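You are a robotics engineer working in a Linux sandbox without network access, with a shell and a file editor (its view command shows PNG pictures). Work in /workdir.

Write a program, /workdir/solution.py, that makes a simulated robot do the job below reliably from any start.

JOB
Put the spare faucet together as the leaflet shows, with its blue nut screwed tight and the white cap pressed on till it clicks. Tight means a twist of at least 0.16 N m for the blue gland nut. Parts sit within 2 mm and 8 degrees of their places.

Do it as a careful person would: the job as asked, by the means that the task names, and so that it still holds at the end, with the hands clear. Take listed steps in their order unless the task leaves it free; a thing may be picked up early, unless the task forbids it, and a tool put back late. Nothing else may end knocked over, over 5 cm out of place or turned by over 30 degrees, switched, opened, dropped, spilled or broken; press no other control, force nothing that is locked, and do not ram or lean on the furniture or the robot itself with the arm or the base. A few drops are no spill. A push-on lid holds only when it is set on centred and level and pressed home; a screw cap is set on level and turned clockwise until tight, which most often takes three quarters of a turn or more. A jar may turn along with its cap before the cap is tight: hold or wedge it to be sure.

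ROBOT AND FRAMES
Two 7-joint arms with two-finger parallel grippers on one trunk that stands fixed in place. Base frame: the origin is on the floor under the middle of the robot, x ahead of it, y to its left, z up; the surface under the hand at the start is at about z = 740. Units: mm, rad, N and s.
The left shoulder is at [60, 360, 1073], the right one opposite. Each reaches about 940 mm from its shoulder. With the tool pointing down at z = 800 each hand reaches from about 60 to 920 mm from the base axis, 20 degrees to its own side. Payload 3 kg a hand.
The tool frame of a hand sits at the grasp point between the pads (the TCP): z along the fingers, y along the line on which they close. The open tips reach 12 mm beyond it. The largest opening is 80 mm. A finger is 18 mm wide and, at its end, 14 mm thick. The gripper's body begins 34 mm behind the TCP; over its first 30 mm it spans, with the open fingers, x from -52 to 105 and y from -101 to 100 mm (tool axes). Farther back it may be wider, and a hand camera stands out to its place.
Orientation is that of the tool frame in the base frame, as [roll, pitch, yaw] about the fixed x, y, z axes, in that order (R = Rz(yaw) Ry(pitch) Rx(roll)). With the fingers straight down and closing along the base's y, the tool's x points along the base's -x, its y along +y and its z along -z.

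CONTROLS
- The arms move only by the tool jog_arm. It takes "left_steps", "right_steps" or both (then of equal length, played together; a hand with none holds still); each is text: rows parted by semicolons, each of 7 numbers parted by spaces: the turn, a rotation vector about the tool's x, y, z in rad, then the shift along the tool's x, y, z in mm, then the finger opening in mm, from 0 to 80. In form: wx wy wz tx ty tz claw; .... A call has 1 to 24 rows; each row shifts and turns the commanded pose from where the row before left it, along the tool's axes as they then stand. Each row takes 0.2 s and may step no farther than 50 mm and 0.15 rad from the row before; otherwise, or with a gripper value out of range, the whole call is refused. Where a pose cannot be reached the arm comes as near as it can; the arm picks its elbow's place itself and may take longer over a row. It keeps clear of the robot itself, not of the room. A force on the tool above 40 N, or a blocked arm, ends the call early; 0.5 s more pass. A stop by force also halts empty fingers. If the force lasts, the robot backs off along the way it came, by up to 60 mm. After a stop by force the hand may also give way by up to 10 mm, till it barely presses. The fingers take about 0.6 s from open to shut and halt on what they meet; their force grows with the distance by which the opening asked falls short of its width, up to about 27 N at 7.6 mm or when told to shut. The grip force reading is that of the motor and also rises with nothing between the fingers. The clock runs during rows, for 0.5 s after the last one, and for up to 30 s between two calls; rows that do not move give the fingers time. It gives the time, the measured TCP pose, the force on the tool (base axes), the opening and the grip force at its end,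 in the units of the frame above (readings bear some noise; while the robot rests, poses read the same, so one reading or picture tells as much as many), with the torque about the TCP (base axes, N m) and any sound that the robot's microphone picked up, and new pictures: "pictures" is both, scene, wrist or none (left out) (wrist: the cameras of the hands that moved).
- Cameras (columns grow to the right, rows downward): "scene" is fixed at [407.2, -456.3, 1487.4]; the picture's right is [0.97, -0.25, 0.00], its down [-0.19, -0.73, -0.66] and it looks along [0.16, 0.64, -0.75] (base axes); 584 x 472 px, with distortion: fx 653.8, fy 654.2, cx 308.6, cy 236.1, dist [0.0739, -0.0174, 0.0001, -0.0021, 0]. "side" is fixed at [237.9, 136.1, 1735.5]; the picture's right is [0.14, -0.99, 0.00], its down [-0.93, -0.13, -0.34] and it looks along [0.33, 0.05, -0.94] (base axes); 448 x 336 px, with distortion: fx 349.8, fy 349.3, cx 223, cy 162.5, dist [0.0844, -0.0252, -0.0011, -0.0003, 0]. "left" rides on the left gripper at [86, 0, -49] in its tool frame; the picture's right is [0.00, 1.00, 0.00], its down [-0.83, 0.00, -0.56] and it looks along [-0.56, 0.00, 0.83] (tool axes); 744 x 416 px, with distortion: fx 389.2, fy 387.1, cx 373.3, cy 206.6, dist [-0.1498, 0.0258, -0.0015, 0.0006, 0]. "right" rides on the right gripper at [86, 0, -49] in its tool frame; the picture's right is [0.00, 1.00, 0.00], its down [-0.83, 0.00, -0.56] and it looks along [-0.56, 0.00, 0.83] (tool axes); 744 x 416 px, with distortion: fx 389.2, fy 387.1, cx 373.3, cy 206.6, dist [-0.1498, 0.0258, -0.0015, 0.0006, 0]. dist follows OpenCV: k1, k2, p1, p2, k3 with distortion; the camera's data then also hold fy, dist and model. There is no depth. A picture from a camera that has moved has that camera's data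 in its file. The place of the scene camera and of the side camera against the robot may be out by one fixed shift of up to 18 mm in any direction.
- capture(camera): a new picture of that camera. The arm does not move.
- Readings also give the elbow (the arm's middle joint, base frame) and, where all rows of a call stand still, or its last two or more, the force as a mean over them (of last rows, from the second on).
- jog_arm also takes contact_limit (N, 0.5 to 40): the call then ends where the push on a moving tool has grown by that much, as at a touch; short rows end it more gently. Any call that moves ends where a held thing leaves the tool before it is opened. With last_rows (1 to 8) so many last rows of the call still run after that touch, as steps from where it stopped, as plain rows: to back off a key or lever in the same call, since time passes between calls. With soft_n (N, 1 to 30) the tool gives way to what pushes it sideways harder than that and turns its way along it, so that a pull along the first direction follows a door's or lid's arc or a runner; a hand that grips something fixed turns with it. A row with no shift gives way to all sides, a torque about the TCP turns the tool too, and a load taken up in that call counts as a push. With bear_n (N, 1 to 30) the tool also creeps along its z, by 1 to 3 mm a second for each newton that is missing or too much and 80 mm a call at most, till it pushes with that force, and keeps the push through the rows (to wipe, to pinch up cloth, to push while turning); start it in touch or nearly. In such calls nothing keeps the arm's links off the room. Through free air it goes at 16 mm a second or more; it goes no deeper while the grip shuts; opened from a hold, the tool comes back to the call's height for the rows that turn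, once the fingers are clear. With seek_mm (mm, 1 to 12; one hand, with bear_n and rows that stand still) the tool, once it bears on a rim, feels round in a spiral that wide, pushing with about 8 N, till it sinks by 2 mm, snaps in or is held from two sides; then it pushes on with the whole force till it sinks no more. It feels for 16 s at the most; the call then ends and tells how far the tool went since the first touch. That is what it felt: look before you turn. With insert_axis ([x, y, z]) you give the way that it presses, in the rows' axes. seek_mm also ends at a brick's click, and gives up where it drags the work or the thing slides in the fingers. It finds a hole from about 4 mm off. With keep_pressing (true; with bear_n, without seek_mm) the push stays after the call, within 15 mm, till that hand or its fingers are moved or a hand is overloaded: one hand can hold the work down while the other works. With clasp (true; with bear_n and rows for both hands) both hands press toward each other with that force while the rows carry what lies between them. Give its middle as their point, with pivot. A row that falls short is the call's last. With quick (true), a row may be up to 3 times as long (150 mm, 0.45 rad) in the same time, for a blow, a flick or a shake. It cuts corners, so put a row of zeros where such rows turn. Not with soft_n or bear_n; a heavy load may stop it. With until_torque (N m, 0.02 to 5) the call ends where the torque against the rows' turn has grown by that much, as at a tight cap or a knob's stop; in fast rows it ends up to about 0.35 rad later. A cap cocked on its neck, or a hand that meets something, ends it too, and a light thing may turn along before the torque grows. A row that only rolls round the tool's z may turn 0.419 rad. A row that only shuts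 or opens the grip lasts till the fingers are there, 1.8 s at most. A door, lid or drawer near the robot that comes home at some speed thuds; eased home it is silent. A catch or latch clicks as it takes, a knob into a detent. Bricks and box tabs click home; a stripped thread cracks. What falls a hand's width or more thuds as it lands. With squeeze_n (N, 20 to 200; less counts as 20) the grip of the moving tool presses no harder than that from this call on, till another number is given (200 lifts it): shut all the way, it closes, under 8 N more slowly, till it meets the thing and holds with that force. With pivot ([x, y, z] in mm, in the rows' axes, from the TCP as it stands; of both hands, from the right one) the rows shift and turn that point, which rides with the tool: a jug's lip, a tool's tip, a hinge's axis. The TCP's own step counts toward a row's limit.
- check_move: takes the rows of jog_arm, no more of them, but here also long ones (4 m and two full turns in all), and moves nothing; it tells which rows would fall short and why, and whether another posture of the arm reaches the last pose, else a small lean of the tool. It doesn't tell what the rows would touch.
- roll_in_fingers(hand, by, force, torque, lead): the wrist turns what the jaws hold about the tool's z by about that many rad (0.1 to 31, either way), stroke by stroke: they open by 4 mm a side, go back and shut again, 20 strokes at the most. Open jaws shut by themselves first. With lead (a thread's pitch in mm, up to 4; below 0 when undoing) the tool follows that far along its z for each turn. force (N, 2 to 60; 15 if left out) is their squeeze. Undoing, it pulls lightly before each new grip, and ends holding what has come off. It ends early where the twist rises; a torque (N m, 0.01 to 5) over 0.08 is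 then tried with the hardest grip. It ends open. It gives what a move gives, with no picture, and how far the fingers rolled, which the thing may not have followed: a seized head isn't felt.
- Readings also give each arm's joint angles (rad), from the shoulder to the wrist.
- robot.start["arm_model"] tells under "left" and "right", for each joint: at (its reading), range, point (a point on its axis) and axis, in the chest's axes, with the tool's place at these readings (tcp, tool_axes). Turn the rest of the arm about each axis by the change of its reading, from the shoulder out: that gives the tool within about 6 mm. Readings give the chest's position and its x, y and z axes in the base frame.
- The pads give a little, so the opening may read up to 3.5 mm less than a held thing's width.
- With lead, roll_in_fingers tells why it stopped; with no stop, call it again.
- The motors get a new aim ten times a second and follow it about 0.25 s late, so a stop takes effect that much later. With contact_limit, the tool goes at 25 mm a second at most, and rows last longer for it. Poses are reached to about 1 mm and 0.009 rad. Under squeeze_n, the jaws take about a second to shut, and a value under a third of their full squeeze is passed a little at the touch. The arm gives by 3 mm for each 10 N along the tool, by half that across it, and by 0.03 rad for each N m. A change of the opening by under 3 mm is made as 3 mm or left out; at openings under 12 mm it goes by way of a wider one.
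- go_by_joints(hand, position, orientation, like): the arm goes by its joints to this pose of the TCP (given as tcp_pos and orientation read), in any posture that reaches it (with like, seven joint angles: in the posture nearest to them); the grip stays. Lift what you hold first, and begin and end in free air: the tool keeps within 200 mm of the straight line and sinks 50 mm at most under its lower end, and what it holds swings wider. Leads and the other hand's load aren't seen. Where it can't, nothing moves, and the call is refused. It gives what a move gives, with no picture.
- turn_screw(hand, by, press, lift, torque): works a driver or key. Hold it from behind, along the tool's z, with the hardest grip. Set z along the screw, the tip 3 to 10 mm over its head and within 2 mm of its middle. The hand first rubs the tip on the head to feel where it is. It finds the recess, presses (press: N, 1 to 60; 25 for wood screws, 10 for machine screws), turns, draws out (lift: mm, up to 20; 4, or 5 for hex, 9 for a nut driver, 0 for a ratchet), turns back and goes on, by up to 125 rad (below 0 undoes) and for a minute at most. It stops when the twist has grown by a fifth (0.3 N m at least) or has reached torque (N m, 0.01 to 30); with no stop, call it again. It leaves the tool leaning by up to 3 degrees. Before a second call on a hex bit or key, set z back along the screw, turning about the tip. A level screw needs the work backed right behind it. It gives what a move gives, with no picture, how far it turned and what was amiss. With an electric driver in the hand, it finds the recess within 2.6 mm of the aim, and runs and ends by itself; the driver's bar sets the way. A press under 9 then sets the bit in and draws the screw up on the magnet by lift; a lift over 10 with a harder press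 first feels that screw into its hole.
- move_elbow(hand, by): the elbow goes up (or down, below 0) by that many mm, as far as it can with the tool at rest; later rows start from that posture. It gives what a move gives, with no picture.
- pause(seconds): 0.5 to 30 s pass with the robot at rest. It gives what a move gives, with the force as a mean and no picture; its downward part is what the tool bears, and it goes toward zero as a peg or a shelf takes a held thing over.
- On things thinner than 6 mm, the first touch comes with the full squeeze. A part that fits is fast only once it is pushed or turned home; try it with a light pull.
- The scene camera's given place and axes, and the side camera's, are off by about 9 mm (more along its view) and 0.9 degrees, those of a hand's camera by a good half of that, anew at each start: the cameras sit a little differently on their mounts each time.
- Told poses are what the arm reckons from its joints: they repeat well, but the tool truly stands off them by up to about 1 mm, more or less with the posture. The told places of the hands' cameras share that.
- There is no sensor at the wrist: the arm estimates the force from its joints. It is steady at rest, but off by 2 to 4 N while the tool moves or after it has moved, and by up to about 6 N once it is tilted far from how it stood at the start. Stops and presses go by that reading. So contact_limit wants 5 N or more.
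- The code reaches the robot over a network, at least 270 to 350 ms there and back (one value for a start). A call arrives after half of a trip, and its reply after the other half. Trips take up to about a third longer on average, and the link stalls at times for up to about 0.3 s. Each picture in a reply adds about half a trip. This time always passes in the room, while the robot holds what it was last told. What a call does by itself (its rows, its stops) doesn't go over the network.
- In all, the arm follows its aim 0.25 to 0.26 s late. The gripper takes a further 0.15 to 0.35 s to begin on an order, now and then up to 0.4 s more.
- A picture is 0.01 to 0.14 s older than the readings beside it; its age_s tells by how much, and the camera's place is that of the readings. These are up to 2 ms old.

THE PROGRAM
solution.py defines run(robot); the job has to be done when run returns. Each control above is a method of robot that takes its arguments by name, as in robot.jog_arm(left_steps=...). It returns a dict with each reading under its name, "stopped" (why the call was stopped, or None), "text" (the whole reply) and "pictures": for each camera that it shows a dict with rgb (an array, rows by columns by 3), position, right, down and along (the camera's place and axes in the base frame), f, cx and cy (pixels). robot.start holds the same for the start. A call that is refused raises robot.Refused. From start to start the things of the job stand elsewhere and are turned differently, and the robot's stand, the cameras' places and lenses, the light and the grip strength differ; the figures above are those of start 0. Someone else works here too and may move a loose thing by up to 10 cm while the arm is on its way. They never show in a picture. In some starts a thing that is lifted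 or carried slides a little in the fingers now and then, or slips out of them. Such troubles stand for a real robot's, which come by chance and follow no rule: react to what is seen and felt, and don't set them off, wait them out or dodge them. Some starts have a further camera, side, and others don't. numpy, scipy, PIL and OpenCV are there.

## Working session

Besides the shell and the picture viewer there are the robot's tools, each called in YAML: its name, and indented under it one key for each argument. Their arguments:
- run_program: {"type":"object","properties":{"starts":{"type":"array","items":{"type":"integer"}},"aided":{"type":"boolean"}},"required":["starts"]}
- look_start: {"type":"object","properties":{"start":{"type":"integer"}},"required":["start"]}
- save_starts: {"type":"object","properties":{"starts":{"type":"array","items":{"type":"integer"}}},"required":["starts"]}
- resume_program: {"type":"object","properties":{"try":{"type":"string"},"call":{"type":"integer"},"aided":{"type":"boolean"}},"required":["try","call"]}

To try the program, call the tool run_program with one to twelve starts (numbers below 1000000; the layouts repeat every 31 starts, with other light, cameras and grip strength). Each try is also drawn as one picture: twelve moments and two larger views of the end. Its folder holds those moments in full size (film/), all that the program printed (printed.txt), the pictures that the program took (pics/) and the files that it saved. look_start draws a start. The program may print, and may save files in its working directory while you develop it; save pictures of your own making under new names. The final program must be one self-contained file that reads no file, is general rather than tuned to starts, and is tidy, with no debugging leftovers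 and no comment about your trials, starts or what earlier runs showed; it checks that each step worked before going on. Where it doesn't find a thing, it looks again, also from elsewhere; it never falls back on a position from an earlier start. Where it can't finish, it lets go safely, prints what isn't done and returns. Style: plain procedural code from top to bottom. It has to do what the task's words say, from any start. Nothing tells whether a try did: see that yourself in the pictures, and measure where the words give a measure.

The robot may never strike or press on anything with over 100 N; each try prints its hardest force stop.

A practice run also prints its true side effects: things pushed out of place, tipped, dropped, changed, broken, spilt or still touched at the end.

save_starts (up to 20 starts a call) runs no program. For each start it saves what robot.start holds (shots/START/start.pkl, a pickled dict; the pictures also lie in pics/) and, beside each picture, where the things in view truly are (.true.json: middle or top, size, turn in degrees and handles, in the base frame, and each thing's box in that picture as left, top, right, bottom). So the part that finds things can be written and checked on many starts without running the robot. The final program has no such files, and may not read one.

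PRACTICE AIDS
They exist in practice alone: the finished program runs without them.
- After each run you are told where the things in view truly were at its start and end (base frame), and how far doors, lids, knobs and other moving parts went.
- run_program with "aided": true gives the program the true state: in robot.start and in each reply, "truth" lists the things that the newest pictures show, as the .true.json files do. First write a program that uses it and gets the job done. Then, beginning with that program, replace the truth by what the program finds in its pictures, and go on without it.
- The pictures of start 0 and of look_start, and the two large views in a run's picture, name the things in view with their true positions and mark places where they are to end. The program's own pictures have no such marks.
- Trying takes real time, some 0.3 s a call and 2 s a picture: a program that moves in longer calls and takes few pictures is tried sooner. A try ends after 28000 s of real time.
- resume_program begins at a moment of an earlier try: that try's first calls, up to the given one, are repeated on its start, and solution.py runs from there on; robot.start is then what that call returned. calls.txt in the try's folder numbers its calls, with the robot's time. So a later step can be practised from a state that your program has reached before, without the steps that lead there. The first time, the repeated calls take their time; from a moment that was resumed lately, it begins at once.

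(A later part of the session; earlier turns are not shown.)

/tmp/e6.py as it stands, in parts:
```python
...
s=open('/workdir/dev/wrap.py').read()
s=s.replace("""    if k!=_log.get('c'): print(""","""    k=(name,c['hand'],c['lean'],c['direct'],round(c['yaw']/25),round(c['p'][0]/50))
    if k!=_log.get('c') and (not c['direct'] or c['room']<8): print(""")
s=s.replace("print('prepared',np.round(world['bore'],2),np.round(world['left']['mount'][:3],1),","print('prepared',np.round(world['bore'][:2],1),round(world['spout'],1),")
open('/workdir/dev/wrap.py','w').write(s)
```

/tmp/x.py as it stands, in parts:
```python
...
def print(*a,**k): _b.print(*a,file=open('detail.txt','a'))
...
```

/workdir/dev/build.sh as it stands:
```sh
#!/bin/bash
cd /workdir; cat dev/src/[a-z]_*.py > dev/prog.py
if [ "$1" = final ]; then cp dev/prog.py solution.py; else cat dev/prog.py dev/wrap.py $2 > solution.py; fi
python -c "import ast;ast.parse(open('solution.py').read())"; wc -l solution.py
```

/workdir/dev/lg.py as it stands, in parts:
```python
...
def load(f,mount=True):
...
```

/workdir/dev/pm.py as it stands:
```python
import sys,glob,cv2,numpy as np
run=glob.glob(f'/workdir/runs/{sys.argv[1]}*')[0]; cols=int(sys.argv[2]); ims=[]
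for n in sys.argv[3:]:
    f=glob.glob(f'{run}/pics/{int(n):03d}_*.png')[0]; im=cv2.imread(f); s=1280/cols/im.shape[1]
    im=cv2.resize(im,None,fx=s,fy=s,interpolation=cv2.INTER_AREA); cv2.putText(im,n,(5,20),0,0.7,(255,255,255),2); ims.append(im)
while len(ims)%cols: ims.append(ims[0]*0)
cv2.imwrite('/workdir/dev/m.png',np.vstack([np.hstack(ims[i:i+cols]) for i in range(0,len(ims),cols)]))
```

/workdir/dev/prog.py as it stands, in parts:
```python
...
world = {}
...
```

run_program:
  starts: [6026,6027,6028,6029,6030,6031,6032,6033,6034,6035]

```text
start 6026: the program ran to its end; ended at 1292 s after 819 calls; force stops 1, the hardest at 40 N; side effects: none; picture: runs/064_start6026/film.png
truly, at the start (base frame, mm): steel strainer cup middle [557.0, 96.0, 746.0], turned 28.0 degrees; black seat ring middle [786.0, -147.0, 745.0], turned 68.0 degrees; white valve disc middle [610.0, 246.0, 745.0], turned 123.0 degrees; brass spindle middle [684.0, -167.0, 766.0], turned 132.0 degrees; red packing ring middle [775.0, 342.0, 745.0], turned 171.0 degrees; blue faucet lever middle [562.0, -191.0, 746.0], turned 3.0 degrees; blue gland nut middle [596.0, -1.0, 748.0], turned 24.0 degrees; white lever cap middle [507.0, 122.0, 746.0], turned 149.0 degrees
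truly, at the end (base frame, mm): steel strainer cup middle [670.0, 70.0, 800.0], turned 109.0 degrees; black seat ring middle [669.0, 70.0, 811.0], turned 92.0 degrees; white valve disc middle [670.0, 70.0, 822.0], turned -91.0 degrees; brass spindle middle [670.0, 70.0, 854.0], turned 90.0 degrees; red packing ring middle [670.0, 70.0, 841.0], turned -161.0 degrees; blue faucet lever middle [642.0, 70.0, 867.0], turned 180.0 degrees; blue gland nut middle [670.0, 70.0, 844.0], turned -9.0 degrees; white lever cap middle [670.0, 70.0, 880.0], turned 163.0 degrees; fan wheel middle [570.0, -460.0, 761.0], turned -90.0 degrees; faucet leaflet middle [920.0, 127.0, 873.0], turned -87.0 degrees
fitting the spindle: stopped in row 10 (left hand): the held thing left the tool; the commanded pose is now the measured one
fitting the spindle: stopped in row 3 (left hand): the held thing left the tool; the commanded pose is now the measured one
fitting the spindle: stopped in row 2 (left hand): the held thing left the tool; the commanded pose is now the measured one
fitting the packing ring: stopped in row 5 (left hand): the force on the tool passed its limit at 40 N (the readings are from after the stop); the commanded pose is now the measured one

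start 6027: the program ran to its end; ended at 880 s after 563 calls; force stops 0; side effects: none; picture: runs/064_start6027/film.png
truly, at the start (base frame, mm): steel strainer cup middle [689.0, -2.0, 746.0], turned -25.0 degrees; black seat ring middle [722.0, -61.0, 745.0], turned -43.0 degrees; white valve disc middle [721.0, 241.0, 745.0], turned -115.0 degrees; brass spindle middle [651.0, -88.0, 766.0], turned -149.0 degrees; red packing ring middle [624.0, 158.0, 745.0], turned -40.0 degrees; blue faucet lever middle [636.0, -221.0, 746.0], turned 135.0 degrees; blue gland nut middle [527.0, 85.0, 748.0], turned -159.0 degrees; white lever cap middle [665.0, 307.0, 746.0], turned 94.0 degrees; fan wheel middle [670.0, -460.0, 761.0], turned -90.0 degrees
truly, at the end (base frame, mm): steel strainer cup middle [770.0, 70.0, 800.0], turned -60.0 degrees; black seat ring middle [770.0, 71.0, 822.0], turned 60.0 degrees; white valve disc middle [770.0, 70.0, 811.0], turned -89.0 degrees; brass spindle middle [651.0, -88.0, 766.0], turned -149.0 degrees; red packing ring middle [624.0, 158.0, 745.0], turned -40.0 degrees; blue faucet lever middle [636.0, -221.0, 746.0], turned 135.0 degrees; blue gland nut middle [527.0, 85.0, 748.0], turned -159.0 degrees; white lever cap middle [665.0, 307.0, 746.0], turned 94.0 degrees; fan wheel middle [670.0, -460.0, 761.0], turned -90.0 degrees
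fitting the seat ring: stopped in row 9 (left hand): the held thing left the tool; the commanded pose is now the measured one
fitting the disc: it is not in its place
fitting the disc: the fingers did not shut on it
Not done: disc, spindle, packing ring, nut, lever, cap (the disc is nowhere to be seen)

start 6028: the program ran to its end; ended at 874 s after 526 calls; force stops 0; side effects: none; picture: runs/064_start6028/film.png
truly, at the start (base frame, mm): steel strainer cup middle [765.0, 230.0, 746.0], turned -5.0 degrees; black seat ring middle [797.0, -269.0, 745.0], turned -83.0 degrees; white valve disc middle [758.0, -94.0, 745.0], turned -44.0 degrees; brass spindle middle [706.0, 113.0, 766.0], turned 162.0 degrees; red packing ring middle [704.0, 334.0, 745.0], turned -67.0 degrees; blue faucet lever middle [670.0, -95.0, 746.0], turned 60.0 degrees; blue gland nut middle [636.0, 128.0, 748.0], turned 121.0 degrees; white lever cap middle [716.0, 257.0, 746.0], turned -105.0 degrees
truly, at the end (base frame, mm): steel strainer cup middle [770.0, 70.0, 800.0], turned 4.0 degrees; black seat ring middle [770.0, 70.0, 811.0], turned -31.0 degrees; white valve disc middle [770.0, 70.0, 822.0], turned 89.0 degrees; brass spindle middle [770.0, 70.0, 854.0], turned -91.0 degrees; red packing ring middle [771.0, 70.0, 841.0], turned -67.0 degrees; blue faucet lever middle [742.0, 70.0, 867.0], turned 179.0 degrees; blue gland nut middle [770.0, 70.0, 844.0], turned 144.0 degrees; white lever cap middle [770.0, 70.0, 880.0], turned -95.0 degrees; fan wheel middle [670.0, -460.0, 761.0], turned -90.0 degrees
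fitting the lever: stopped in row 3 (left hand): the held thing left the tool; the commanded pose is now the measured one

start 6029: the program ran to its end; ended at 938 s after 552 calls; force stops 0; side effects: none; picture: runs/064_start6029/film.png
truly, at the start (base frame, mm): steel strainer cup middle [631.0, 176.0, 746.0], turned -123.0 degrees; black seat ring middle [545.0, -39.0, 745.0], turned 66.0 degrees; white valve disc middle [799.0, 262.0, 745.0], turned 80.0 degrees; brass spindle middle [778.0, -238.0, 766.0], turned -22.0 degrees; red packing ring middle [559.0, 172.0, 745.0], turned -21.0 degrees; blue faucet lever middle [615.0, 9.0, 746.0], turned 95.0 degrees; blue gland nut middle [793.0, -137.0, 748.0], turned -37.0 degrees; white lever cap middle [618.0, 350.0, 746.0], turned -78.0 degrees
truly, at the end (base frame, mm): steel strainer cup middle [720.0, 70.0, 800.0], turned -89.0 degrees; black seat ring middle [719.0, 70.0, 811.0], turned 96.0 degrees; white valve disc middle [720.0, 70.0, 822.0], turned 88.0 degrees; brass spindle middle [778.0, -238.0, 766.0], turned -22.0 degrees; red packing ring middle [559.0, 172.0, 745.0], turned -21.0 degrees; blue faucet lever middle [615.0, 9.0, 746.0], turned 95.0 degrees; blue gland nut middle [793.0, -137.0, 748.0], turned -37.0 degrees; white lever cap middle [618.0, 350.0, 746.0], turned -78.0 degrees; fan wheel middle [620.0, -460.0, 761.0], turned -90.0 degrees
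fitting the spindle: no hand can get at it
fitting the spindle: no hand can get at it
fitting the spindle: no hand can get at it
fitting the spindle: no hand can get at it
fitting the spindle: no hand can get at it
fitting the spindle: no hand can get at it
fitting the spindle: no hand can get at it
fitting the spindle: no hand can get at it
Not done: spindle, packing ring, nut, lever, cap (fitting the spindle failed 8 times)

start 6030: the program ran to its end; ended at 319 s after 230 calls; force stops 0; side effects: none; picture: runs/064_start6030/film.png
truly, at the start (base frame, mm): steel strainer cup middle [733.0, 217.0, 746.0], turned 119.0 degrees; black seat ring middle [596.0, -94.0, 745.0], turned -20.0 degrees; white valve disc middle [612.0, 277.0, 745.0], turned 46.0 degrees; brass spindle middle [680.0, -275.0, 766.0], turned -71.0 degrees; red packing ring middle [845.0, 168.0, 745.0], turned -36.0 degrees; blue faucet lever middle [732.0, -53.0, 746.0], turned -72.0 degrees; blue gland nut middle [548.0, 42.0, 748.0], turned 11.0 degrees; white lever cap middle [655.0, 214.0, 746.0], turned -123.0 degrees
truly, at the end (base frame, mm): steel strainer cup middle [720.0, 70.0, 800.0], turned 123.0 degrees; black seat ring middle [720.0, 70.0, 835.0], turned 19.0 degrees; white valve disc middle [612.0, 277.0, 745.0], turned 46.0 degrees; brass spindle middle [680.0, -275.0, 766.0], turned -71.0 degrees; red packing ring middle [845.0, 168.0, 745.0], turned -36.0 degrees; blue faucet lever middle [732.0, -53.0, 746.0], turned -72.0 degrees; blue gland nut middle [548.0, 42.0, 748.0], turned 11.0 degrees; white lever cap middle [655.0, 214.0, 746.0], turned -123.0 degrees; fan wheel middle [620.0, -460.0, 761.0], turned -90.0 degrees
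fitting the seat ring: the fingers did not shut on it
fitting the seat ring: the fingers did not shut on it
fitting the seat ring: the fingers did not shut on it
fitting the seat ring: the fingers did not shut on it
fitting the seat ring: the fingers did not shut on it
fitting the seat ring: the fingers did not shut on it
fitting the seat ring: the fingers did not shut on it
fitting the seat ring: the fingers did not shut on it
Not done: seat ring, disc, spindle, packing ring, nut, lever, cap (fitting the seat ring failed 8 times)

start 6031: the program ran to its end; ended at 360 s after 263 calls; force stops 0; side effects: none; picture: runs/064_start6031/film.png
truly, at the start (base frame, mm): steel strainer cup middle [563.0, 451.0, 746.0], turned -152.0 degrees; black seat ring middle [711.0, 342.0, 745.0], turned -18.0 degrees; white valve disc middle [858.0, 430.0, 745.0], turned -138.0 degrees; brass spindle middle [613.0, -3.0, 766.0], turned 11.0 degrees; red packing ring middle [822.0, 360.0, 745.0], turned 4.0 degrees; blue faucet lever middle [729.0, -120.0, 746.0], turned 32.0 degrees; blue gland nut middle [547.0, 116.0, 748.0], turned 75.0 degrees; white lever cap middle [606.0, 108.0, 746.0], turned 41.0 degrees
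truly, at the end (base frame, mm): steel strainer cup middle [720.0, 170.0, 800.0], turned -159.0 degrees; black seat ring middle [719.0, 170.0, 811.0], turned -19.0 degrees; white valve disc middle [720.0, 171.0, 822.0], turned -90.0 degrees; brass spindle middle [720.0, 170.0, 854.0], turned 0.0 degrees; red packing ring middle [822.0, 360.0, 745.0], turned 4.0 degrees; blue faucet lever middle [729.0, -120.0, 746.0], turned 32.0 degrees; blue gland nut middle [547.0, 116.0, 748.0], turned 75.0 degrees; white lever cap middle [606.0, 108.0, 746.0], turned 41.0 degrees; fan wheel middle [620.0, -360.0, 761.0], turned -90.0 degrees
finishing the spindle: the parts in the bore do not lie flat
finishing the spindle: the parts in the bore do not lie flat
finishing the spindle: the parts in the bore do not lie flat
Not done: spindle, packing ring, nut, lever, cap (finishing the spindle failed 3 times)

start 6032: the program ran to its end; ended at 967 s after 582 calls; force stops 0; side effects: none; picture: runs/064_start6032/film.png
truly, at the start (base frame, mm): steel strainer cup middle [567.0, 297.0, 746.0], turned 49.0 degrees; black seat ring middle [751.0, 191.0, 745.0], turned -114.0 degrees; white valve disc middle [657.0, 5.0, 745.0], turned 52.0 degrees; brass spindle middle [553.0, -236.0, 766.0], turned 14.0 degrees; red packing ring middle [621.0, 85.0, 745.0], turned 60.0 degrees; blue faucet lever middle [806.0, -79.0, 746.0], turned 97.0 degrees; blue gland nut middle [673.0, -68.0, 748.0], turned 35.0 degrees; white lever cap middle [814.0, 167.0, 746.0], turned 89.0 degrees; fan wheel middle [620.0, -460.0, 761.0], turned -90.0 degrees
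truly, at the end (base frame, mm): steel strainer cup middle [720.0, 70.0, 800.0], turned 60.0 degrees; black seat ring middle [720.0, 70.0, 811.0], turned -58.0 degrees; white valve disc middle [720.0, 70.0, 822.0], turned 92.0 degrees; brass spindle middle [720.0, 70.0, 854.0], turned 91.0 degrees; red packing ring middle [720.0, 69.0, 841.0], turned 150.0 degrees; blue faucet lever middle [692.0, 69.0, 867.0], turned -179.0 degrees; blue gland nut middle [720.0, 70.0, 844.0], turned 61.0 degrees; white lever cap middle [720.0, 70.0, 880.0], turned 72.0 degrees; fan wheel middle [620.0, -460.0, 761.0], turned -90.0 degrees; faucet leaflet middle [952.0, 173.0, 873.0], turned -91.0 degrees
fitting the lever: stopped in row 15 (right hand): the held thing left the tool; the commanded pose is now the measured one

start 6033: the program ran to its end; ended at 772 s after 443 calls; force stops 0; side effects: none; picture: runs/064_start6033/film.png
truly, at the start (base frame, mm): steel strainer cup middle [588.0, 467.0, 746.0], turned -34.0 degrees; black seat ring middle [466.0, 60.0, 745.0], turned 153.0 degrees; white valve disc middle [549.0, 368.0, 745.0], turned 15.0 degrees; brass spindle middle [449.0, -83.0, 766.0], turned 47.0 degrees; red packing ring middle [561.0, 283.0, 745.0], turned 115.0 degrees; blue faucet lever middle [644.0, 20.0, 746.0], turned 26.0 degrees; blue gland nut middle [541.0, 93.0, 748.0], turned 47.0 degrees; white lever cap middle [739.0, 451.0, 746.0], turned 106.0 degrees
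truly, at the end (base frame, mm): steel strainer cup middle [670.0, 170.0, 800.0], turned -37.0 degrees; black seat ring middle [670.0, 170.0, 811.0], turned 180.0 degrees; white valve disc middle [670.0, 170.0, 822.0], turned 89.0 degrees; brass spindle middle [670.0, 170.0, 854.0], turned 90.0 degrees; red packing ring middle [670.0, 170.0, 841.0], turned 135.0 degrees; blue faucet lever middle [642.0, 170.0, 867.0], turned -180.0 degrees; blue gland nut middle [670.0, 170.0, 844.0], turned 48.0 degrees; white lever cap middle [670.0, 170.0, 880.0], turned 97.0 degrees; faucet leaflet middle [920.0, 265.0, 873.0], turned -88.0 degrees; fan wheel middle [570.0, -360.0, 761.0], turned -90.0 degrees; blue blower case middle [687.0, -595.0, 770.0], turned -90.0 degrees

start 6034: the program ran to its end; ended at 759 s after 454 calls; force stops 0; side effects: none; picture: runs/064_start6034/film.png
truly, at the start (base frame, mm): steel strainer cup middle [531.0, 262.0, 746.0], turned 80.0 degrees; black seat ring middle [568.0, 22.0, 745.0], turned 43.0 degrees; white valve disc middle [608.0, 308.0, 745.0], turned -159.0 degrees; brass spindle middle [654.0, 246.0, 766.0], turned 83.0 degrees; red packing ring middle [758.0, 361.0, 745.0], turned 70.0 degrees; blue faucet lever middle [471.0, -67.0, 746.0], turned -19.0 degrees; blue gland nut middle [542.0, 178.0, 748.0], turned -139.0 degrees; white lever cap middle [465.0, 157.0, 746.0], turned 153.0 degrees
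truly, at the end (base frame, mm): steel strainer cup middle [670.0, 120.0, 800.0], turned 120.0 degrees; black seat ring middle [671.0, 120.0, 811.0], turned 29.0 degrees; white valve disc middle [670.0, 120.0, 822.0], turned -88.0 degrees; brass spindle middle [670.0, 120.0, 854.0], turned 90.0 degrees; red packing ring middle [670.0, 120.0, 841.0], turned 71.0 degrees; blue faucet lever middle [642.0, 120.0, 867.0], turned -180.0 degrees; blue gland nut middle [670.0, 120.0, 844.0], turned -136.0 degrees; white lever cap middle [670.0, 120.0, 880.0], turned -177.0 degrees; fan wheel middle [570.0, -410.0, 761.0], turned -90.0 degrees; faucet leaflet middle [908.0, 196.0, 873.0], turned -95.0 degrees

start 6035: the program ran to its end; ended at 742 s after 465 calls; force stops 0; side effects: none; picture: runs/064_start6035/film.png
truly, at the start (base frame, mm): steel strainer cup middle [602.0, 150.0, 746.0], turned 0.0 degrees; black seat ring middle [534.0, 157.0, 745.0], turned -85.0 degrees; white valve disc middle [481.0, -107.0, 745.0], turned -76.0 degrees; brass spindle middle [570.0, -198.0, 766.0], turned -70.0 degrees; red packing ring middle [710.0, -40.0, 745.0], turned 175.0 degrees; blue faucet lever middle [669.0, -138.0, 746.0], turned 120.0 degrees; blue gland nut middle [448.0, 66.0, 748.0], turned -174.0 degrees; white lever cap middle [598.0, -143.0, 746.0], turned 80.0 degrees; fan wheel middle [570.0, -460.0, 761.0], turned -90.0 degrees; blower side plate middle [737.0, -459.0, 765.0], turned -70.0 degrees
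truly, at the end (base frame, mm): steel strainer cup middle [670.0, 70.0, 800.0], turned 50.0 degrees; black seat ring middle [670.0, 70.0, 811.0], turned -67.0 degrees; white valve disc middle [670.0, 70.0, 822.0], turned -91.0 degrees; red packing ring middle [670.0, 70.0, 841.0], turned -144.0 degrees; blue faucet lever middle [642.0, 70.0, 867.0], turned 180.0 degrees; blue gland nut middle [670.0, 70.0, 844.0], turned -129.0 degrees; white lever cap middle [670.0, 70.0, 880.0], turned 120.0 degrees; fan wheel middle [570.0, -460.0, 761.0], turned -90.0 degrees
```

```bash
cd /workdir; cat > dev/t_end.py <<'E'
"""per run: strainer in the bore, and the lever's handle at the end"""
import glob,cv2,json,sys,numpy as np
ims=[]
for r in sorted(sum([glob.glob('runs/'+a+'_start*') for a in sys.argv[1:]],[])):
    fs=sorted(glob.glob(r+'/pics/*_left.json'),key=lambda s:int(s.split('/')[-1].split('_')[0]))
    ds=[json.load(open(f)) for f in fs]; last=ds[-1]['position']
    c=[f for f,d in zip(fs,ds) if 950<d['position'][2]<985 and abs(d['position'][1]-last[1])<45 and 15<d['position'][0]-last[0]<75 and d['along'][0]>0.3 and d['along'][2]<-0.7]
    a=np.zeros((116,116,3),np.uint8)
    if c:
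        a=cv2.resize(cv2.imread(c[0][:-4]+'png')[0:130,308:438],(116,116),interpolation=cv2.INTER_AREA)
        a=np.clip(255*(a/255.)**0.6,0,255).astype(np.uint8)
    im=cv2.imread(fs[-1][:-4]+'png')[20:270,335:410]; im=cv2.resize(im,(116,300),interpolation=cv2.INTER_CUBIC)
    g=im[...,0].astype(float); m=np.median(g[40:140,45:70]); im=cv2.cvtColor(np.clip((g-m)*6+128,0,255).astype(np.uint8),cv2.COLOR_GRAY2BGR)
    cv2.putText(a,r.split('start')[1],(2,14),0,0.5,(255,255,255),2); ims.append(np.vstack([a,im]))
while len(ims)%11: ims.append(ims[0]*0)
cv2.imwrite('dev/m.png',np.vstack([np.hstack(ims[i:i+11]) for i in range(0,len(ims),11)]))
E
python dev/t_end.py 063 064
```

```text
(no output)
```

View /workdir/dev/m.png

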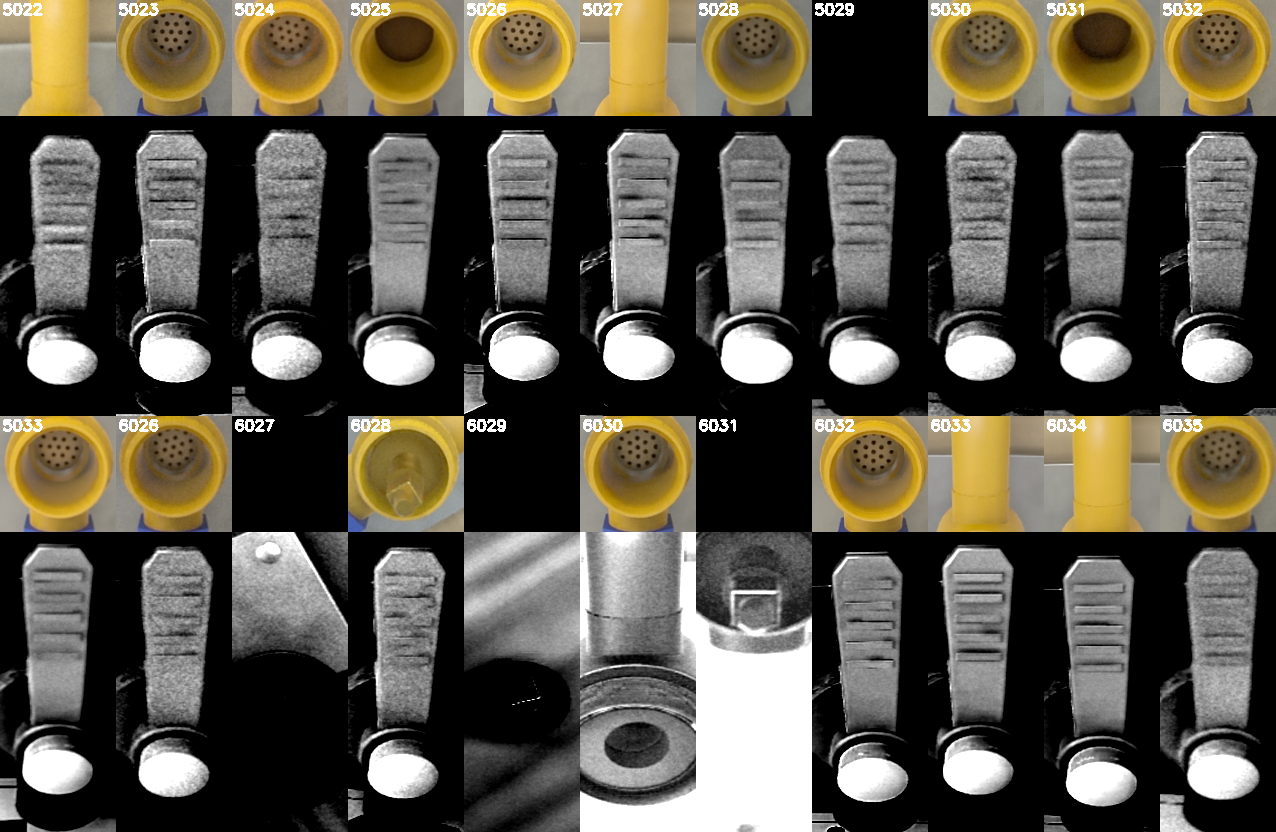

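```bash
cd /workdir; cat > dev/pl.py <<'E'
import glob,json,sys
r=glob.glob(f'/workdir/runs/{sys.argv[1]}*')[0]; lo,hi=int(sys.argv[2]),int(sys.argv[3])
for f in sorted(glob.glob(r+'/pics/*.json'),key=lambda s:int(s.split('/')[-1].split('_')[0])):
    if 'true' in f: continue
    n=int(f.split('/')[-1].split('_')[0]); d=json.load(open(f))
    if lo<=n<=hi: print(f'{n}{f.split("_")[-1][0]}',*[round(v) for v in d['position']],end=' | ')
print()
E
python dev/pl.py 064_start6027 76 420; python dev/pl.py 064_start6029 1 300; python dev/pl.py 064_start6030 76 200;  python dev/pl.py 064_start6031 150 300
```

```text
88l 702 69 942 | 97l 757 46 968 | 104l 680 -135 863 | 106l 679 -134 830 | 121l 703 68 942 | 125l 757 47 967 | 132l 719 328 862 | 134l 721 328 830 | 157l 702 69 942 | 161l 757 47 968 | 166l 757 47 968 | 170l 702 68 942 | 175l 756 46 967 | 182l 757 47 966 | 186l 551 82 1082 | 188l 598 333 1101 | 194l 410 333 1120 | 203l 412 0 1116 | 209l 584 -83 1083 | 211l 653 191 1101 | 217l 459 217 1120 | 223l 436 -130 1116 | 225l 574 182 1082 | 227l 579 425 1101 | 231l 382 396 1121 | 237l 420 52 1117 | 239l 549 84 1086 | 243l 596 335 1106 | 249l 408 335 1125 | 258l 412 3 1121 | 262l 684 82 1066 | 264l 688 82 1005 | 266l 666 35 975 | 270l 764 154 964 | 275l 731 -6 966 | 329l 494 -33 915 | 336l 469 -62 912 | 342l 551 82 1083 | 345l 598 334 1102 | 352l 410 334 1120 | 360l 412 -1 1117 | 363l 584 -84 1083 | 367l 654 191 1101 | 373l 458 216 1120 | 379l 436 -130 1116 | 382l 573 181 1082 | 387l 579 426 1101 | 392l 381 396 1120 | 399l 419 52 1116 | 402l 549 84 1086 | 405l 596 335 1106 | 410l 408 335 1125 | 417l 411 2 1120 | 420l 684 82 1065 | 
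12l 550 84 1083 | 15l 596 336 1103 | 19l 408 335 1122 | 27l 412 2 1119 | 32l 575 149 1058 | 34l 623 95 1062 | 37l 630 86 1002 | 39l 610 35 972 | 43l 708 152 963 | 49l 683 -5 962 | 55l 637 138 952 | 59l 638 88 938 | 64l 557 220 862 | 70l 559 219 828 | 91l 654 67 928 | 96l 695 67 953 | 102l 480 15 860 | 109l 550 81 1069 | 113l 596 331 1088 | 117l 407 332 1107 | 125l 408 -1 1104 | 134l 492 6 904 | 142l 423 48 860 | 144l 423 47 827 | 167l 654 67 929 | 175l 695 67 953 | 179l 720 293 861 | 184l 720 291 828 | 206l 655 67 928 | 210l 695 67 953 | 215l 695 67 953 | 222l 550 79 1069 | 224l 596 330 1088 | 230l 406 332 1108 | 235l 408 -1 1103 | 239l 584 -85 1069 | 241l 654 189 1088 | 246l 457 213 1107 | 254l 434 -132 1103 | 264l 776 -230 904 | 269l 550 80 1070 | 274l 596 330 1089 | 281l 406 331 1107 | 288l 408 0 1103 | 293l 584 -86 1070 | 297l 653 188 1088 | 
76l 649 234 830 | 97l 647 70 941 | 101l 686 70 966 | 107l 530 -39 864 | 113l 545 85 1082 | 119l 591 334 1102 | 125l 403 334 1123 | 132l 406 4 1118 | 137l 517 -38 919 | 142l 445 6 864 | 145l 445 6 830 | 164l 647 70 942 | 177l 647 70 941 | 189l 647 70 942 | 
157l 688 170 974 | 161l 766 415 850 | 164l 767 414 845 | 192l 548 415 863 | 195l 548 414 833 | 216l 648 170 948 | 221l 688 170 973 | 224l 688 170 973 | 236l 689 170 974 | 241l 539 40 878 | 243l 538 40 849 | 270l 688 170 974 | 
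```

```bash
cd /workdir; python dev/pm.py 064_start6027 3 104 106 121 125 132 134 157 161 170; cp dev/m.png dev/m1.png; python dev/pm.py 064_start6030 3 107 137 142 145 164 177
```

```text
(no output)
```

View /workdir/dev/m1.png

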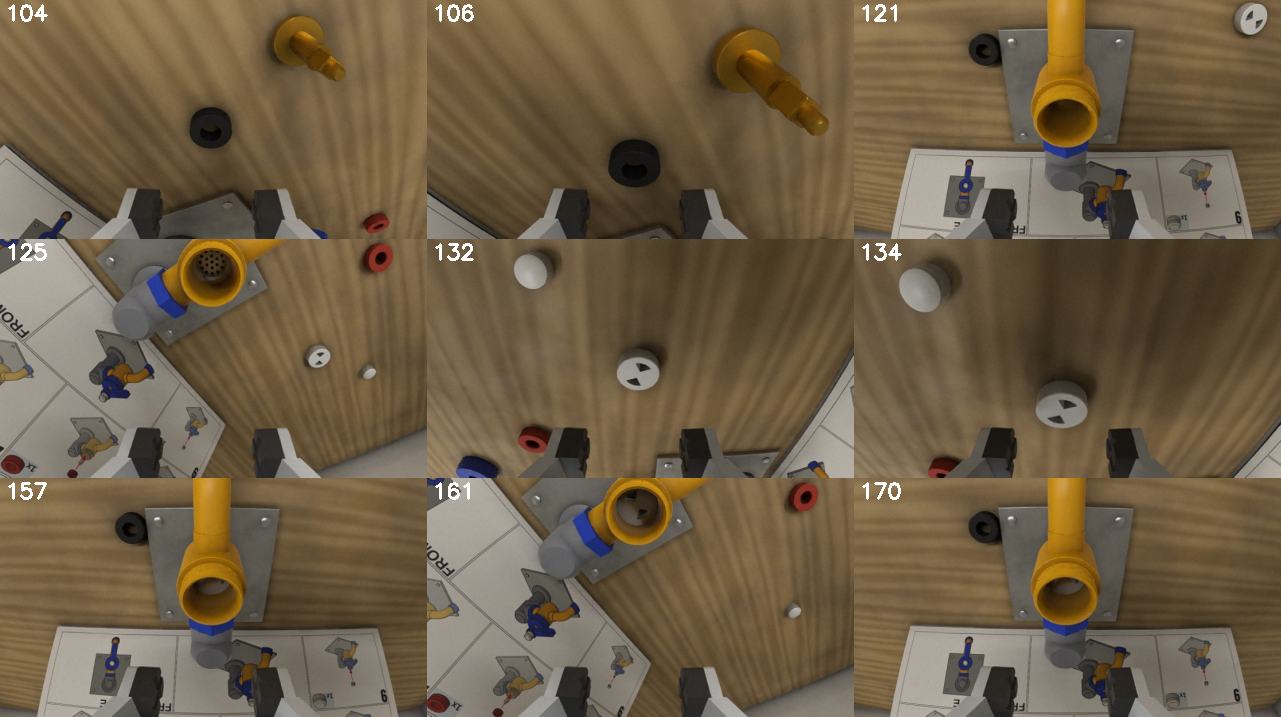

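View /workdir/dev/m.png

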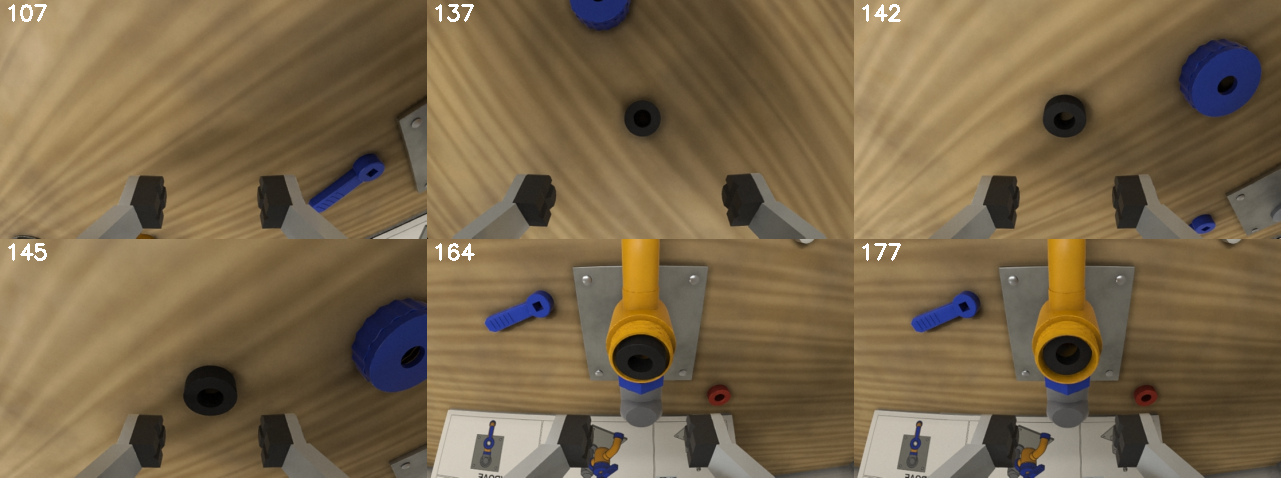

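```bash
cd /workdir; python dev/pm.py 064_start6029 3 12 27 109 222 235 264; cp dev/m.png dev/m1.png; python dev/pm.py 064_start6031 3 236 243 270; python -c "
import cv2,numpy as np
a=cv2.imread('dev/m1.png');b=cv2.imread('dev/m.png');cv2.imwrite('dev/m.png',np.vstack([a,b]))"; python dev/pl.py 064_start6026 230 620; dev/build.sh dev
```

```text
230l 384 109 830 | 252l 599 71 941 | 257l 639 71 967 | 262l 609 332 863 | 267l 610 334 830 | 287l 599 70 941 | 294l 640 69 966 | 302l 640 69 966 | 306l 610 -103 864 | 308l 613 -107 860 | 332l 375 46 878 | 335l 375 47 844 | 352l 640 69 967 | 358l 650 94 966 | 361l 548 84 1082 | 367l 595 335 1101 | 371l 407 335 1121 | 376l 410 2 1117 | 385l 623 -86 917 | 390l 624 -68 901 | 392l 623 -66 897 | 413l 436 -13 917 | 417l 410 -41 908 | 422l 414 -38 904 | 433l 640 70 967 | 437l 650 93 966 | 441l 549 84 1082 | 443l 595 334 1101 | 447l 407 334 1121 | 457l 410 3 1117 | 461l 426 -26 917 | 465l 398 -54 910 | 470l 402 -50 904 | 505l 437 -13 917 | 511l 357 36 878 | 513l 356 36 846 | 535l 640 71 966 | 540l 651 94 966 | 545l 548 84 1082 | 550l 595 334 1101 | 555l 407 335 1121 | 562l 409 2 1117 | 565l 452 10 918 | 572l 472 21 909 | 578l 465 16 903 | 607l 437 -13 916 | 614l 354 33 878 | 618l 352 33 846 | 
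1505 solution.py
```

View /workdir/dev/m.png

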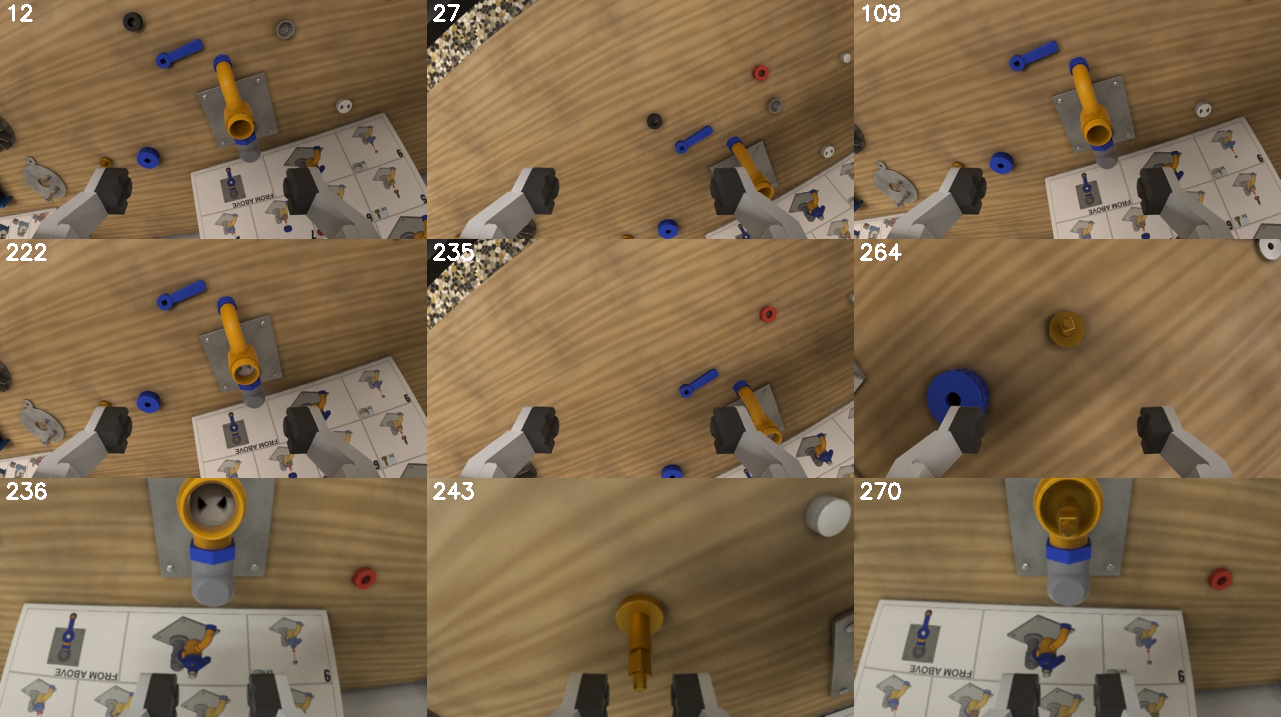

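run_program:
  starts: [6026,6029,6030,6031]
  aided: true

```text
start 6026: the program ran to its end; ended at 1117 s after 710 calls; force stops 0; side effects: none; picture: runs/065_start6026/film.png
truly, at the start (base frame, mm): steel strainer cup middle [557.0, 96.0, 746.0], turned 28.0 degrees; black seat ring middle [786.0, -147.0, 745.0], turned 68.0 degrees; white valve disc middle [610.0, 246.0, 745.0], turned 123.0 degrees; brass spindle middle [684.0, -167.0, 766.0], turned 132.0 degrees; red packing ring middle [775.0, 342.0, 745.0], turned 171.0 degrees; blue faucet lever middle [562.0, -191.0, 746.0], turned 3.0 degrees; blue gland nut middle [596.0, -1.0, 748.0], turned 24.0 degrees; white lever cap middle [507.0, 122.0, 746.0], turned 149.0 degrees
truly, at the end (base frame, mm): steel strainer cup middle [671.0, 70.0, 800.0], turned -25.0 degrees; black seat ring middle [670.0, 70.0, 811.0], turned 121.0 degrees; white valve disc middle [670.0, 70.0, 822.0], turned -91.0 degrees; brass spindle middle [670.0, 70.0, 854.0], turned -1.0 degrees; red packing ring middle [670.0, 70.0, 841.0], turned -179.0 degrees; blue faucet lever middle [642.0, 70.0, 867.0], turned 179.0 degrees; blue gland nut middle [670.0, 70.0, 844.0], turned -12.0 degrees; white lever cap middle [670.0, 70.0, 880.0], turned 178.0 degrees; fan wheel middle [570.0, -460.0, 761.0], turned -90.0 degrees; faucet leaflet middle [920.0, 127.0, 873.0], turned -87.0 degrees
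prepared [669.9  70.2] -180.0 lean 0 missing []
  plan seat ring r 40 0 relay 0 w26.5 787 -148 0 
  plan spindle l -40 9 relay 9 w11 684 -166 0 
   ~stop 426.5 stopped in row 6 (left hand): the held thing left the tool; the commanded pose is now the measured one [684.2, -167.1, 917.3] 0.0
fitting the spindle: stopped in row 6 (left hand): the held thing left the tool; the commanded pose is now the measured one
  plan spindle r -32 -24 relay -24 w11 747 -210 328 90
  plan spindle r 172 -48 relay 32 w11 427 -19 172 90
   ~heard snap 1102.0
END 16 elbow (364, 369.3) q7 3.051 cpu 32 pics 72 todo []

start 6029: the program ran to its end; ended at 909 s after 535 calls; force stops 0; side effects: none; picture: runs/065_start6029/film.png
truly, at the start (base frame, mm): steel strainer cup middle [631.0, 176.0, 746.0], turned -123.0 degrees; black seat ring middle [545.0, -39.0, 745.0], turned 66.0 degrees; white valve disc middle [799.0, 262.0, 745.0], turned 80.0 degrees; brass spindle middle [778.0, -238.0, 766.0], turned -22.0 degrees; red packing ring middle [559.0, 172.0, 745.0], turned -21.0 degrees; blue faucet lever middle [615.0, 9.0, 746.0], turned 95.0 degrees; blue gland nut middle [793.0, -137.0, 748.0], turned -37.0 degrees; white lever cap middle [618.0, 350.0, 746.0], turned -78.0 degrees
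truly, at the end (base frame, mm): steel strainer cup middle [720.0, 70.0, 800.0], turned -93.0 degrees; black seat ring middle [720.0, 70.0, 811.0], turned 111.0 degrees; white valve disc middle [720.0, 70.0, 822.0], turned 88.0 degrees; brass spindle middle [778.0, -238.0, 766.0], turned -22.0 degrees; red packing ring middle [559.0, 172.0, 745.0], turned -21.0 degrees; blue faucet lever middle [615.0, 9.0, 746.0], turned 95.0 degrees; blue gland nut middle [793.0, -137.0, 748.0], turned -37.0 degrees; white lever cap middle [618.0, 350.0, 746.0], turned -78.0 degrees; fan wheel middle [620.0, -460.0, 761.0], turned -90.0 degrees
prepared [720.7  70.8] -180.0 lean 0 missing ['spindle']
fitting the spindle: no hand can get at it
fitting the spindle: no hand can get at it
fitting the spindle: no hand can get at it
fitting the spindle: no hand can get at it
fitting the spindle: no hand can get at it
fitting the spindle: no hand can get at it
fitting the spindle: no hand can get at it
fitting the spindle: no hand can get at it
Not done: spindle, packing ring, nut, lever, cap (fitting the spindle failed 8 times)
END 18 elbow (399, 832.7) q7 3.445 cpu 36 pics 97 todo ['spindle', 'packing ring', 'nut', 'lever', 'cap']

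start 6030: the program ran to its end; ended at 829 s after 523 calls; force stops 0; side effects: none; picture: runs/065_start6030/film.png
truly, at the start (base frame, mm): steel strainer cup middle [733.0, 217.0, 746.0], turned 119.0 degrees; black seat ring middle [596.0, -94.0, 745.0], turned -20.0 degrees; white valve disc middle [612.0, 277.0, 745.0], turned 46.0 degrees; brass spindle middle [680.0, -275.0, 766.0], turned -71.0 degrees; red packing ring middle [845.0, 168.0, 745.0], turned -36.0 degrees; blue faucet lever middle [732.0, -53.0, 746.0], turned -72.0 degrees; blue gland nut middle [548.0, 42.0, 748.0], turned 11.0 degrees; white lever cap middle [655.0, 214.0, 746.0], turned -123.0 degrees
truly, at the end (base frame, mm): steel strainer cup middle [720.0, 71.0, 800.0], turned 120.0 degrees; black seat ring middle [720.0, 70.0, 811.0], turned 21.0 degrees; white valve disc middle [720.0, 71.0, 822.0], turned 90.0 degrees; brass spindle middle [720.0, 70.0, 854.0], turned -1.0 degrees; red packing ring middle [720.0, 70.0, 841.0], turned -42.0 degrees; blue faucet lever middle [692.0, 70.0, 867.0], turned 180.0 degrees; blue gland nut middle [720.0, 70.0, 844.0], turned 47.0 degrees; white lever cap middle [720.0, 70.0, 880.0], turned -113.0 degrees; fan wheel middle [620.0, -460.0, 761.0], turned -90.0 degrees
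prepared [720.6  71.1] -180.0 lean 0 missing []
  plan spindle r 10 0 relay 0 w11 681 -271 0 
  plan packing ring l 10 9 relay 9 w26.5 846 169 0 
  plan lever r 97 0 relay 0 w22 726 -22 285 
  plan lever r 100 0 relay 0 w22 723 -25 288 
   ~heard snap 815.6
END 5 elbow (378, 173.8) q7 1.506 cpu 25 pics 55 todo []

start 6031: the program ran to its end; ended at 366 s after 264 calls; force stops 0; side effects: none; picture: runs/065_start6031/film.png
truly, at the start (base frame, mm): steel strainer cup middle [563.0, 451.0, 746.0], turned -152.0 degrees; black seat ring middle [711.0, 342.0, 745.0], turned -18.0 degrees; white valve disc middle [858.0, 430.0, 745.0], turned -138.0 degrees; brass spindle middle [613.0, -3.0, 766.0], turned 11.0 degrees; red packing ring middle [822.0, 360.0, 745.0], turned 4.0 degrees; blue faucet lever middle [729.0, -120.0, 746.0], turned 32.0 degrees; blue gland nut middle [547.0, 116.0, 748.0], turned 75.0 degrees; white lever cap middle [606.0, 108.0, 746.0], turned 41.0 degrees
truly, at the end (base frame, mm): steel strainer cup middle [720.0, 171.0, 800.0], turned -170.0 degrees; black seat ring middle [720.0, 171.0, 811.0], turned -20.0 degrees; white valve disc middle [720.0, 171.0, 822.0], turned -89.0 degrees; brass spindle middle [720.0, 170.0, 854.0], turned 0.0 degrees; red packing ring middle [822.0, 360.0, 745.0], turned 4.0 degrees; blue faucet lever middle [729.0, -120.0, 746.0], turned 32.0 degrees; blue gland nut middle [547.0, 116.0, 748.0], turned 75.0 degrees; white lever cap middle [606.0, 108.0, 746.0], turned 41.0 degrees; fan wheel middle [620.0, -360.0, 761.0], turned -90.0 degrees
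prepared [719.7 170.2] -180.0 lean 0 missing []
  plan disc l 10 9 relay 9 w26.5 857 431 0 
finishing the spindle: the parts in the bore do not lie flat
finishing the spindle: the parts in the bore do not lie flat
finishing the spindle: the parts in the bore do not lie flat
Not done: spindle, packing ring, nut, lever, cap (finishing the spindle failed 3 times)
END 5 elbow (390, 117.3) q7 1.396 cpu 12 pics 31 todo ['spindle', 'packing ring', 'nut', 'lever', 'cap']
```

```bash
cd /workdir; grep -n "touch_top\|seat_spindle" runs/065_start6031/log.txt | head -12 | cut -c1-230; echo; for r in runs/062_* runs/065_start6026 runs/065_start6030; do grep "press<seat_spindle" $r/log.txt | cut -c1-140 | sed "s#^#${r#*start} #"; done
python - <<'E'
import pickle,numpy as np
w=pickle.load(open('runs/065_start6029/world.pkl','rb')); f=w['fixed']; d=np.linalg.norm(f[:,:2]-(778,-238),axis=1)
print((d<30).sum(), f[d<30].min(0), f[d<30].max(0), np.sort(d[d>30])[:3])
E
```

```text
203:234 323.9 move<glide<travel<touch_top l [718.8, 170.0, 924.4] y0.4 l0.1 F[0.3, -1.2, -0.2] Tz-0.05 o0.0 e[ 292  300 1294]   
204:235 325.0 move<glide<travel<touch_top l [719.0, 169.9, 907.7] y0.4 l0.1 F[0.6, 0.1, 0.4] Tz-0.02 o0.0 e[ 298  299 1288]   
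205:236 326.0 move<settle<travel<touch_top l [719.7, 170.1, 907.4] y0.4 l-0.0 F[0.3, 0.1, -0.5] Tz-0.09 o0.0 e[ 298  299 1288]   
206:237 329.2 move<touch_top<seat_spindle<persist l [720.5, 170.0, 890.9] y0.4 l0.1 F[0.7, 0.3, 3.3] Tz0.07 o0.0 e[ 304  297 1281] {'contact_limit': 7}  
207:238 331.2 press<seat_spindle<persist l [720.9, 169.5, 890.4] y0.4 l0.3 F[0.3, 0.5, 11.5] Tz0.08 o0.0 e[ 304  297 1281] {'bear_n': 12}  
208:239 332.3 move<move_exactly<seat_spindle<persist l [718.4, 171.0, 900.7] y0.4 l0.1 F[0.2, 0.4, -0.4] Tz-0.19 o0.0 e[ 299  298 1287]   
209:240 333.3 move<settle<move_exactly<seat_spindle l [720.6, 169.8, 908.6] y0.4 l0.2 F[-0.8, -0.5, 0.0] Tz-0.08 o0.0 e[ 298  298 1288]   
210:241 334.3 move<settle<move_exactly<seat_spindle l [719.2, 169.6, 907.3] y0.4 l0.1 F[-0.7, -0.6, 0.7] Tz-0.05 o0.0 e[ 298  297 1288]   
211:242 335.4 move<settle<move_exactly<seat_spindle l [720.4, 170.7, 907.5] y0.4 l0.2 F[-0.4, -0.7, 0.3] Tz-0.11 o0.0 e[ 298  298 1288]   
213:244 337.4 move<glide<travel<touch_top l [720.1, 170.8, 924.7] y-0.1 l0.1 F[-0.2, 0.1, -0.9] Tz-0.17 o0.0 e[ 293  299 1294]   
214:245 338.5 move<glide<travel<touch_top l [720.2, 170.5, 907.1] y-0.1 l-0.3 F[0.0, 0.2, 0.9] Tz0.05 o0.0 e[ 299  298 1287]   
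215:246 339.5 move<settle<travel<touch_top l [719.2, 170.5, 908.2] y-0.1 l-0.3 F[0.1, 0.4, -0.2] Tz-0.04 o0.0 e[ 298  298 1288]   

251 336 489.2 press<seat_spindle<persist l [670.2, 119.6, 892.2] y0.2 l0.1 F[-0.7, -0.1, 12.3] Tz0.07 o0.0 e[ 276  275 1303] {'bear_n': 12}  
256 206 288.5 press<seat_spindle<persist l [720.6, 69.0, 892.3] y0.1 l0.2 F[-0.1, 2.9, 11.5] Tz0.14 o0.0 e[ 306  244 1253] {'bear_n': 12}  
257 379 564.9 press<seat_spindle<persist l [721.0, 70.0, 891.9] y-0.6 l-0.0 F[-1.5, -1.4, 12.2] Tz0.0 o0.0 e[ 296  219 1250] {'bear_n': 12}  
286 360 554.7 press<seat_spindle<persist l [770.0, 70.6, 892.6] y0.1 l0.4 F[0.4, -1.9, 12.5] Tz0.14 o0.0 e[ 340  255 1203] {'bear_n': 12}  
4003 399 572.0 press<seat_spindle<persist l [720.5, 69.8, 892.3] y-0.0 l0.3 F[-0.6, 1.6, 12.2] Tz-0.2 o0.0 e[ 308  248 1254] {'bear_n': 12}  
5018 272 416.4 press<seat_spindle<persist l [671.8, 70.1, 891.6] y0.1 l0.3 F[-1.3, 1.2, 11.5] Tz-0.06 o0.0 e[ 261  211 1283] {'bear_n': 12}  
6026 502 744.5 press<seat_spindle<persist l [670.5, 70.0, 893.3] y-0.1 l0.2 F[-0.5, 0.6, 11.7] Tz-0.09 o0.0 e[ 259  210 1284] {'bear_n': 12}  
6030 255 367.8 press<seat_spindle<persist l [721.8, 71.2, 892.7] y-0.2 l0.3 F[-2.0, 0.5, 11.8] Tz0.09 o0.0 e[ 317  269 1253] {'bear_n': 12}  
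114 [ 770. -265.  745.] [ 805. -225.  805.] [157.01273834 157.01273834 157.01273834]
```

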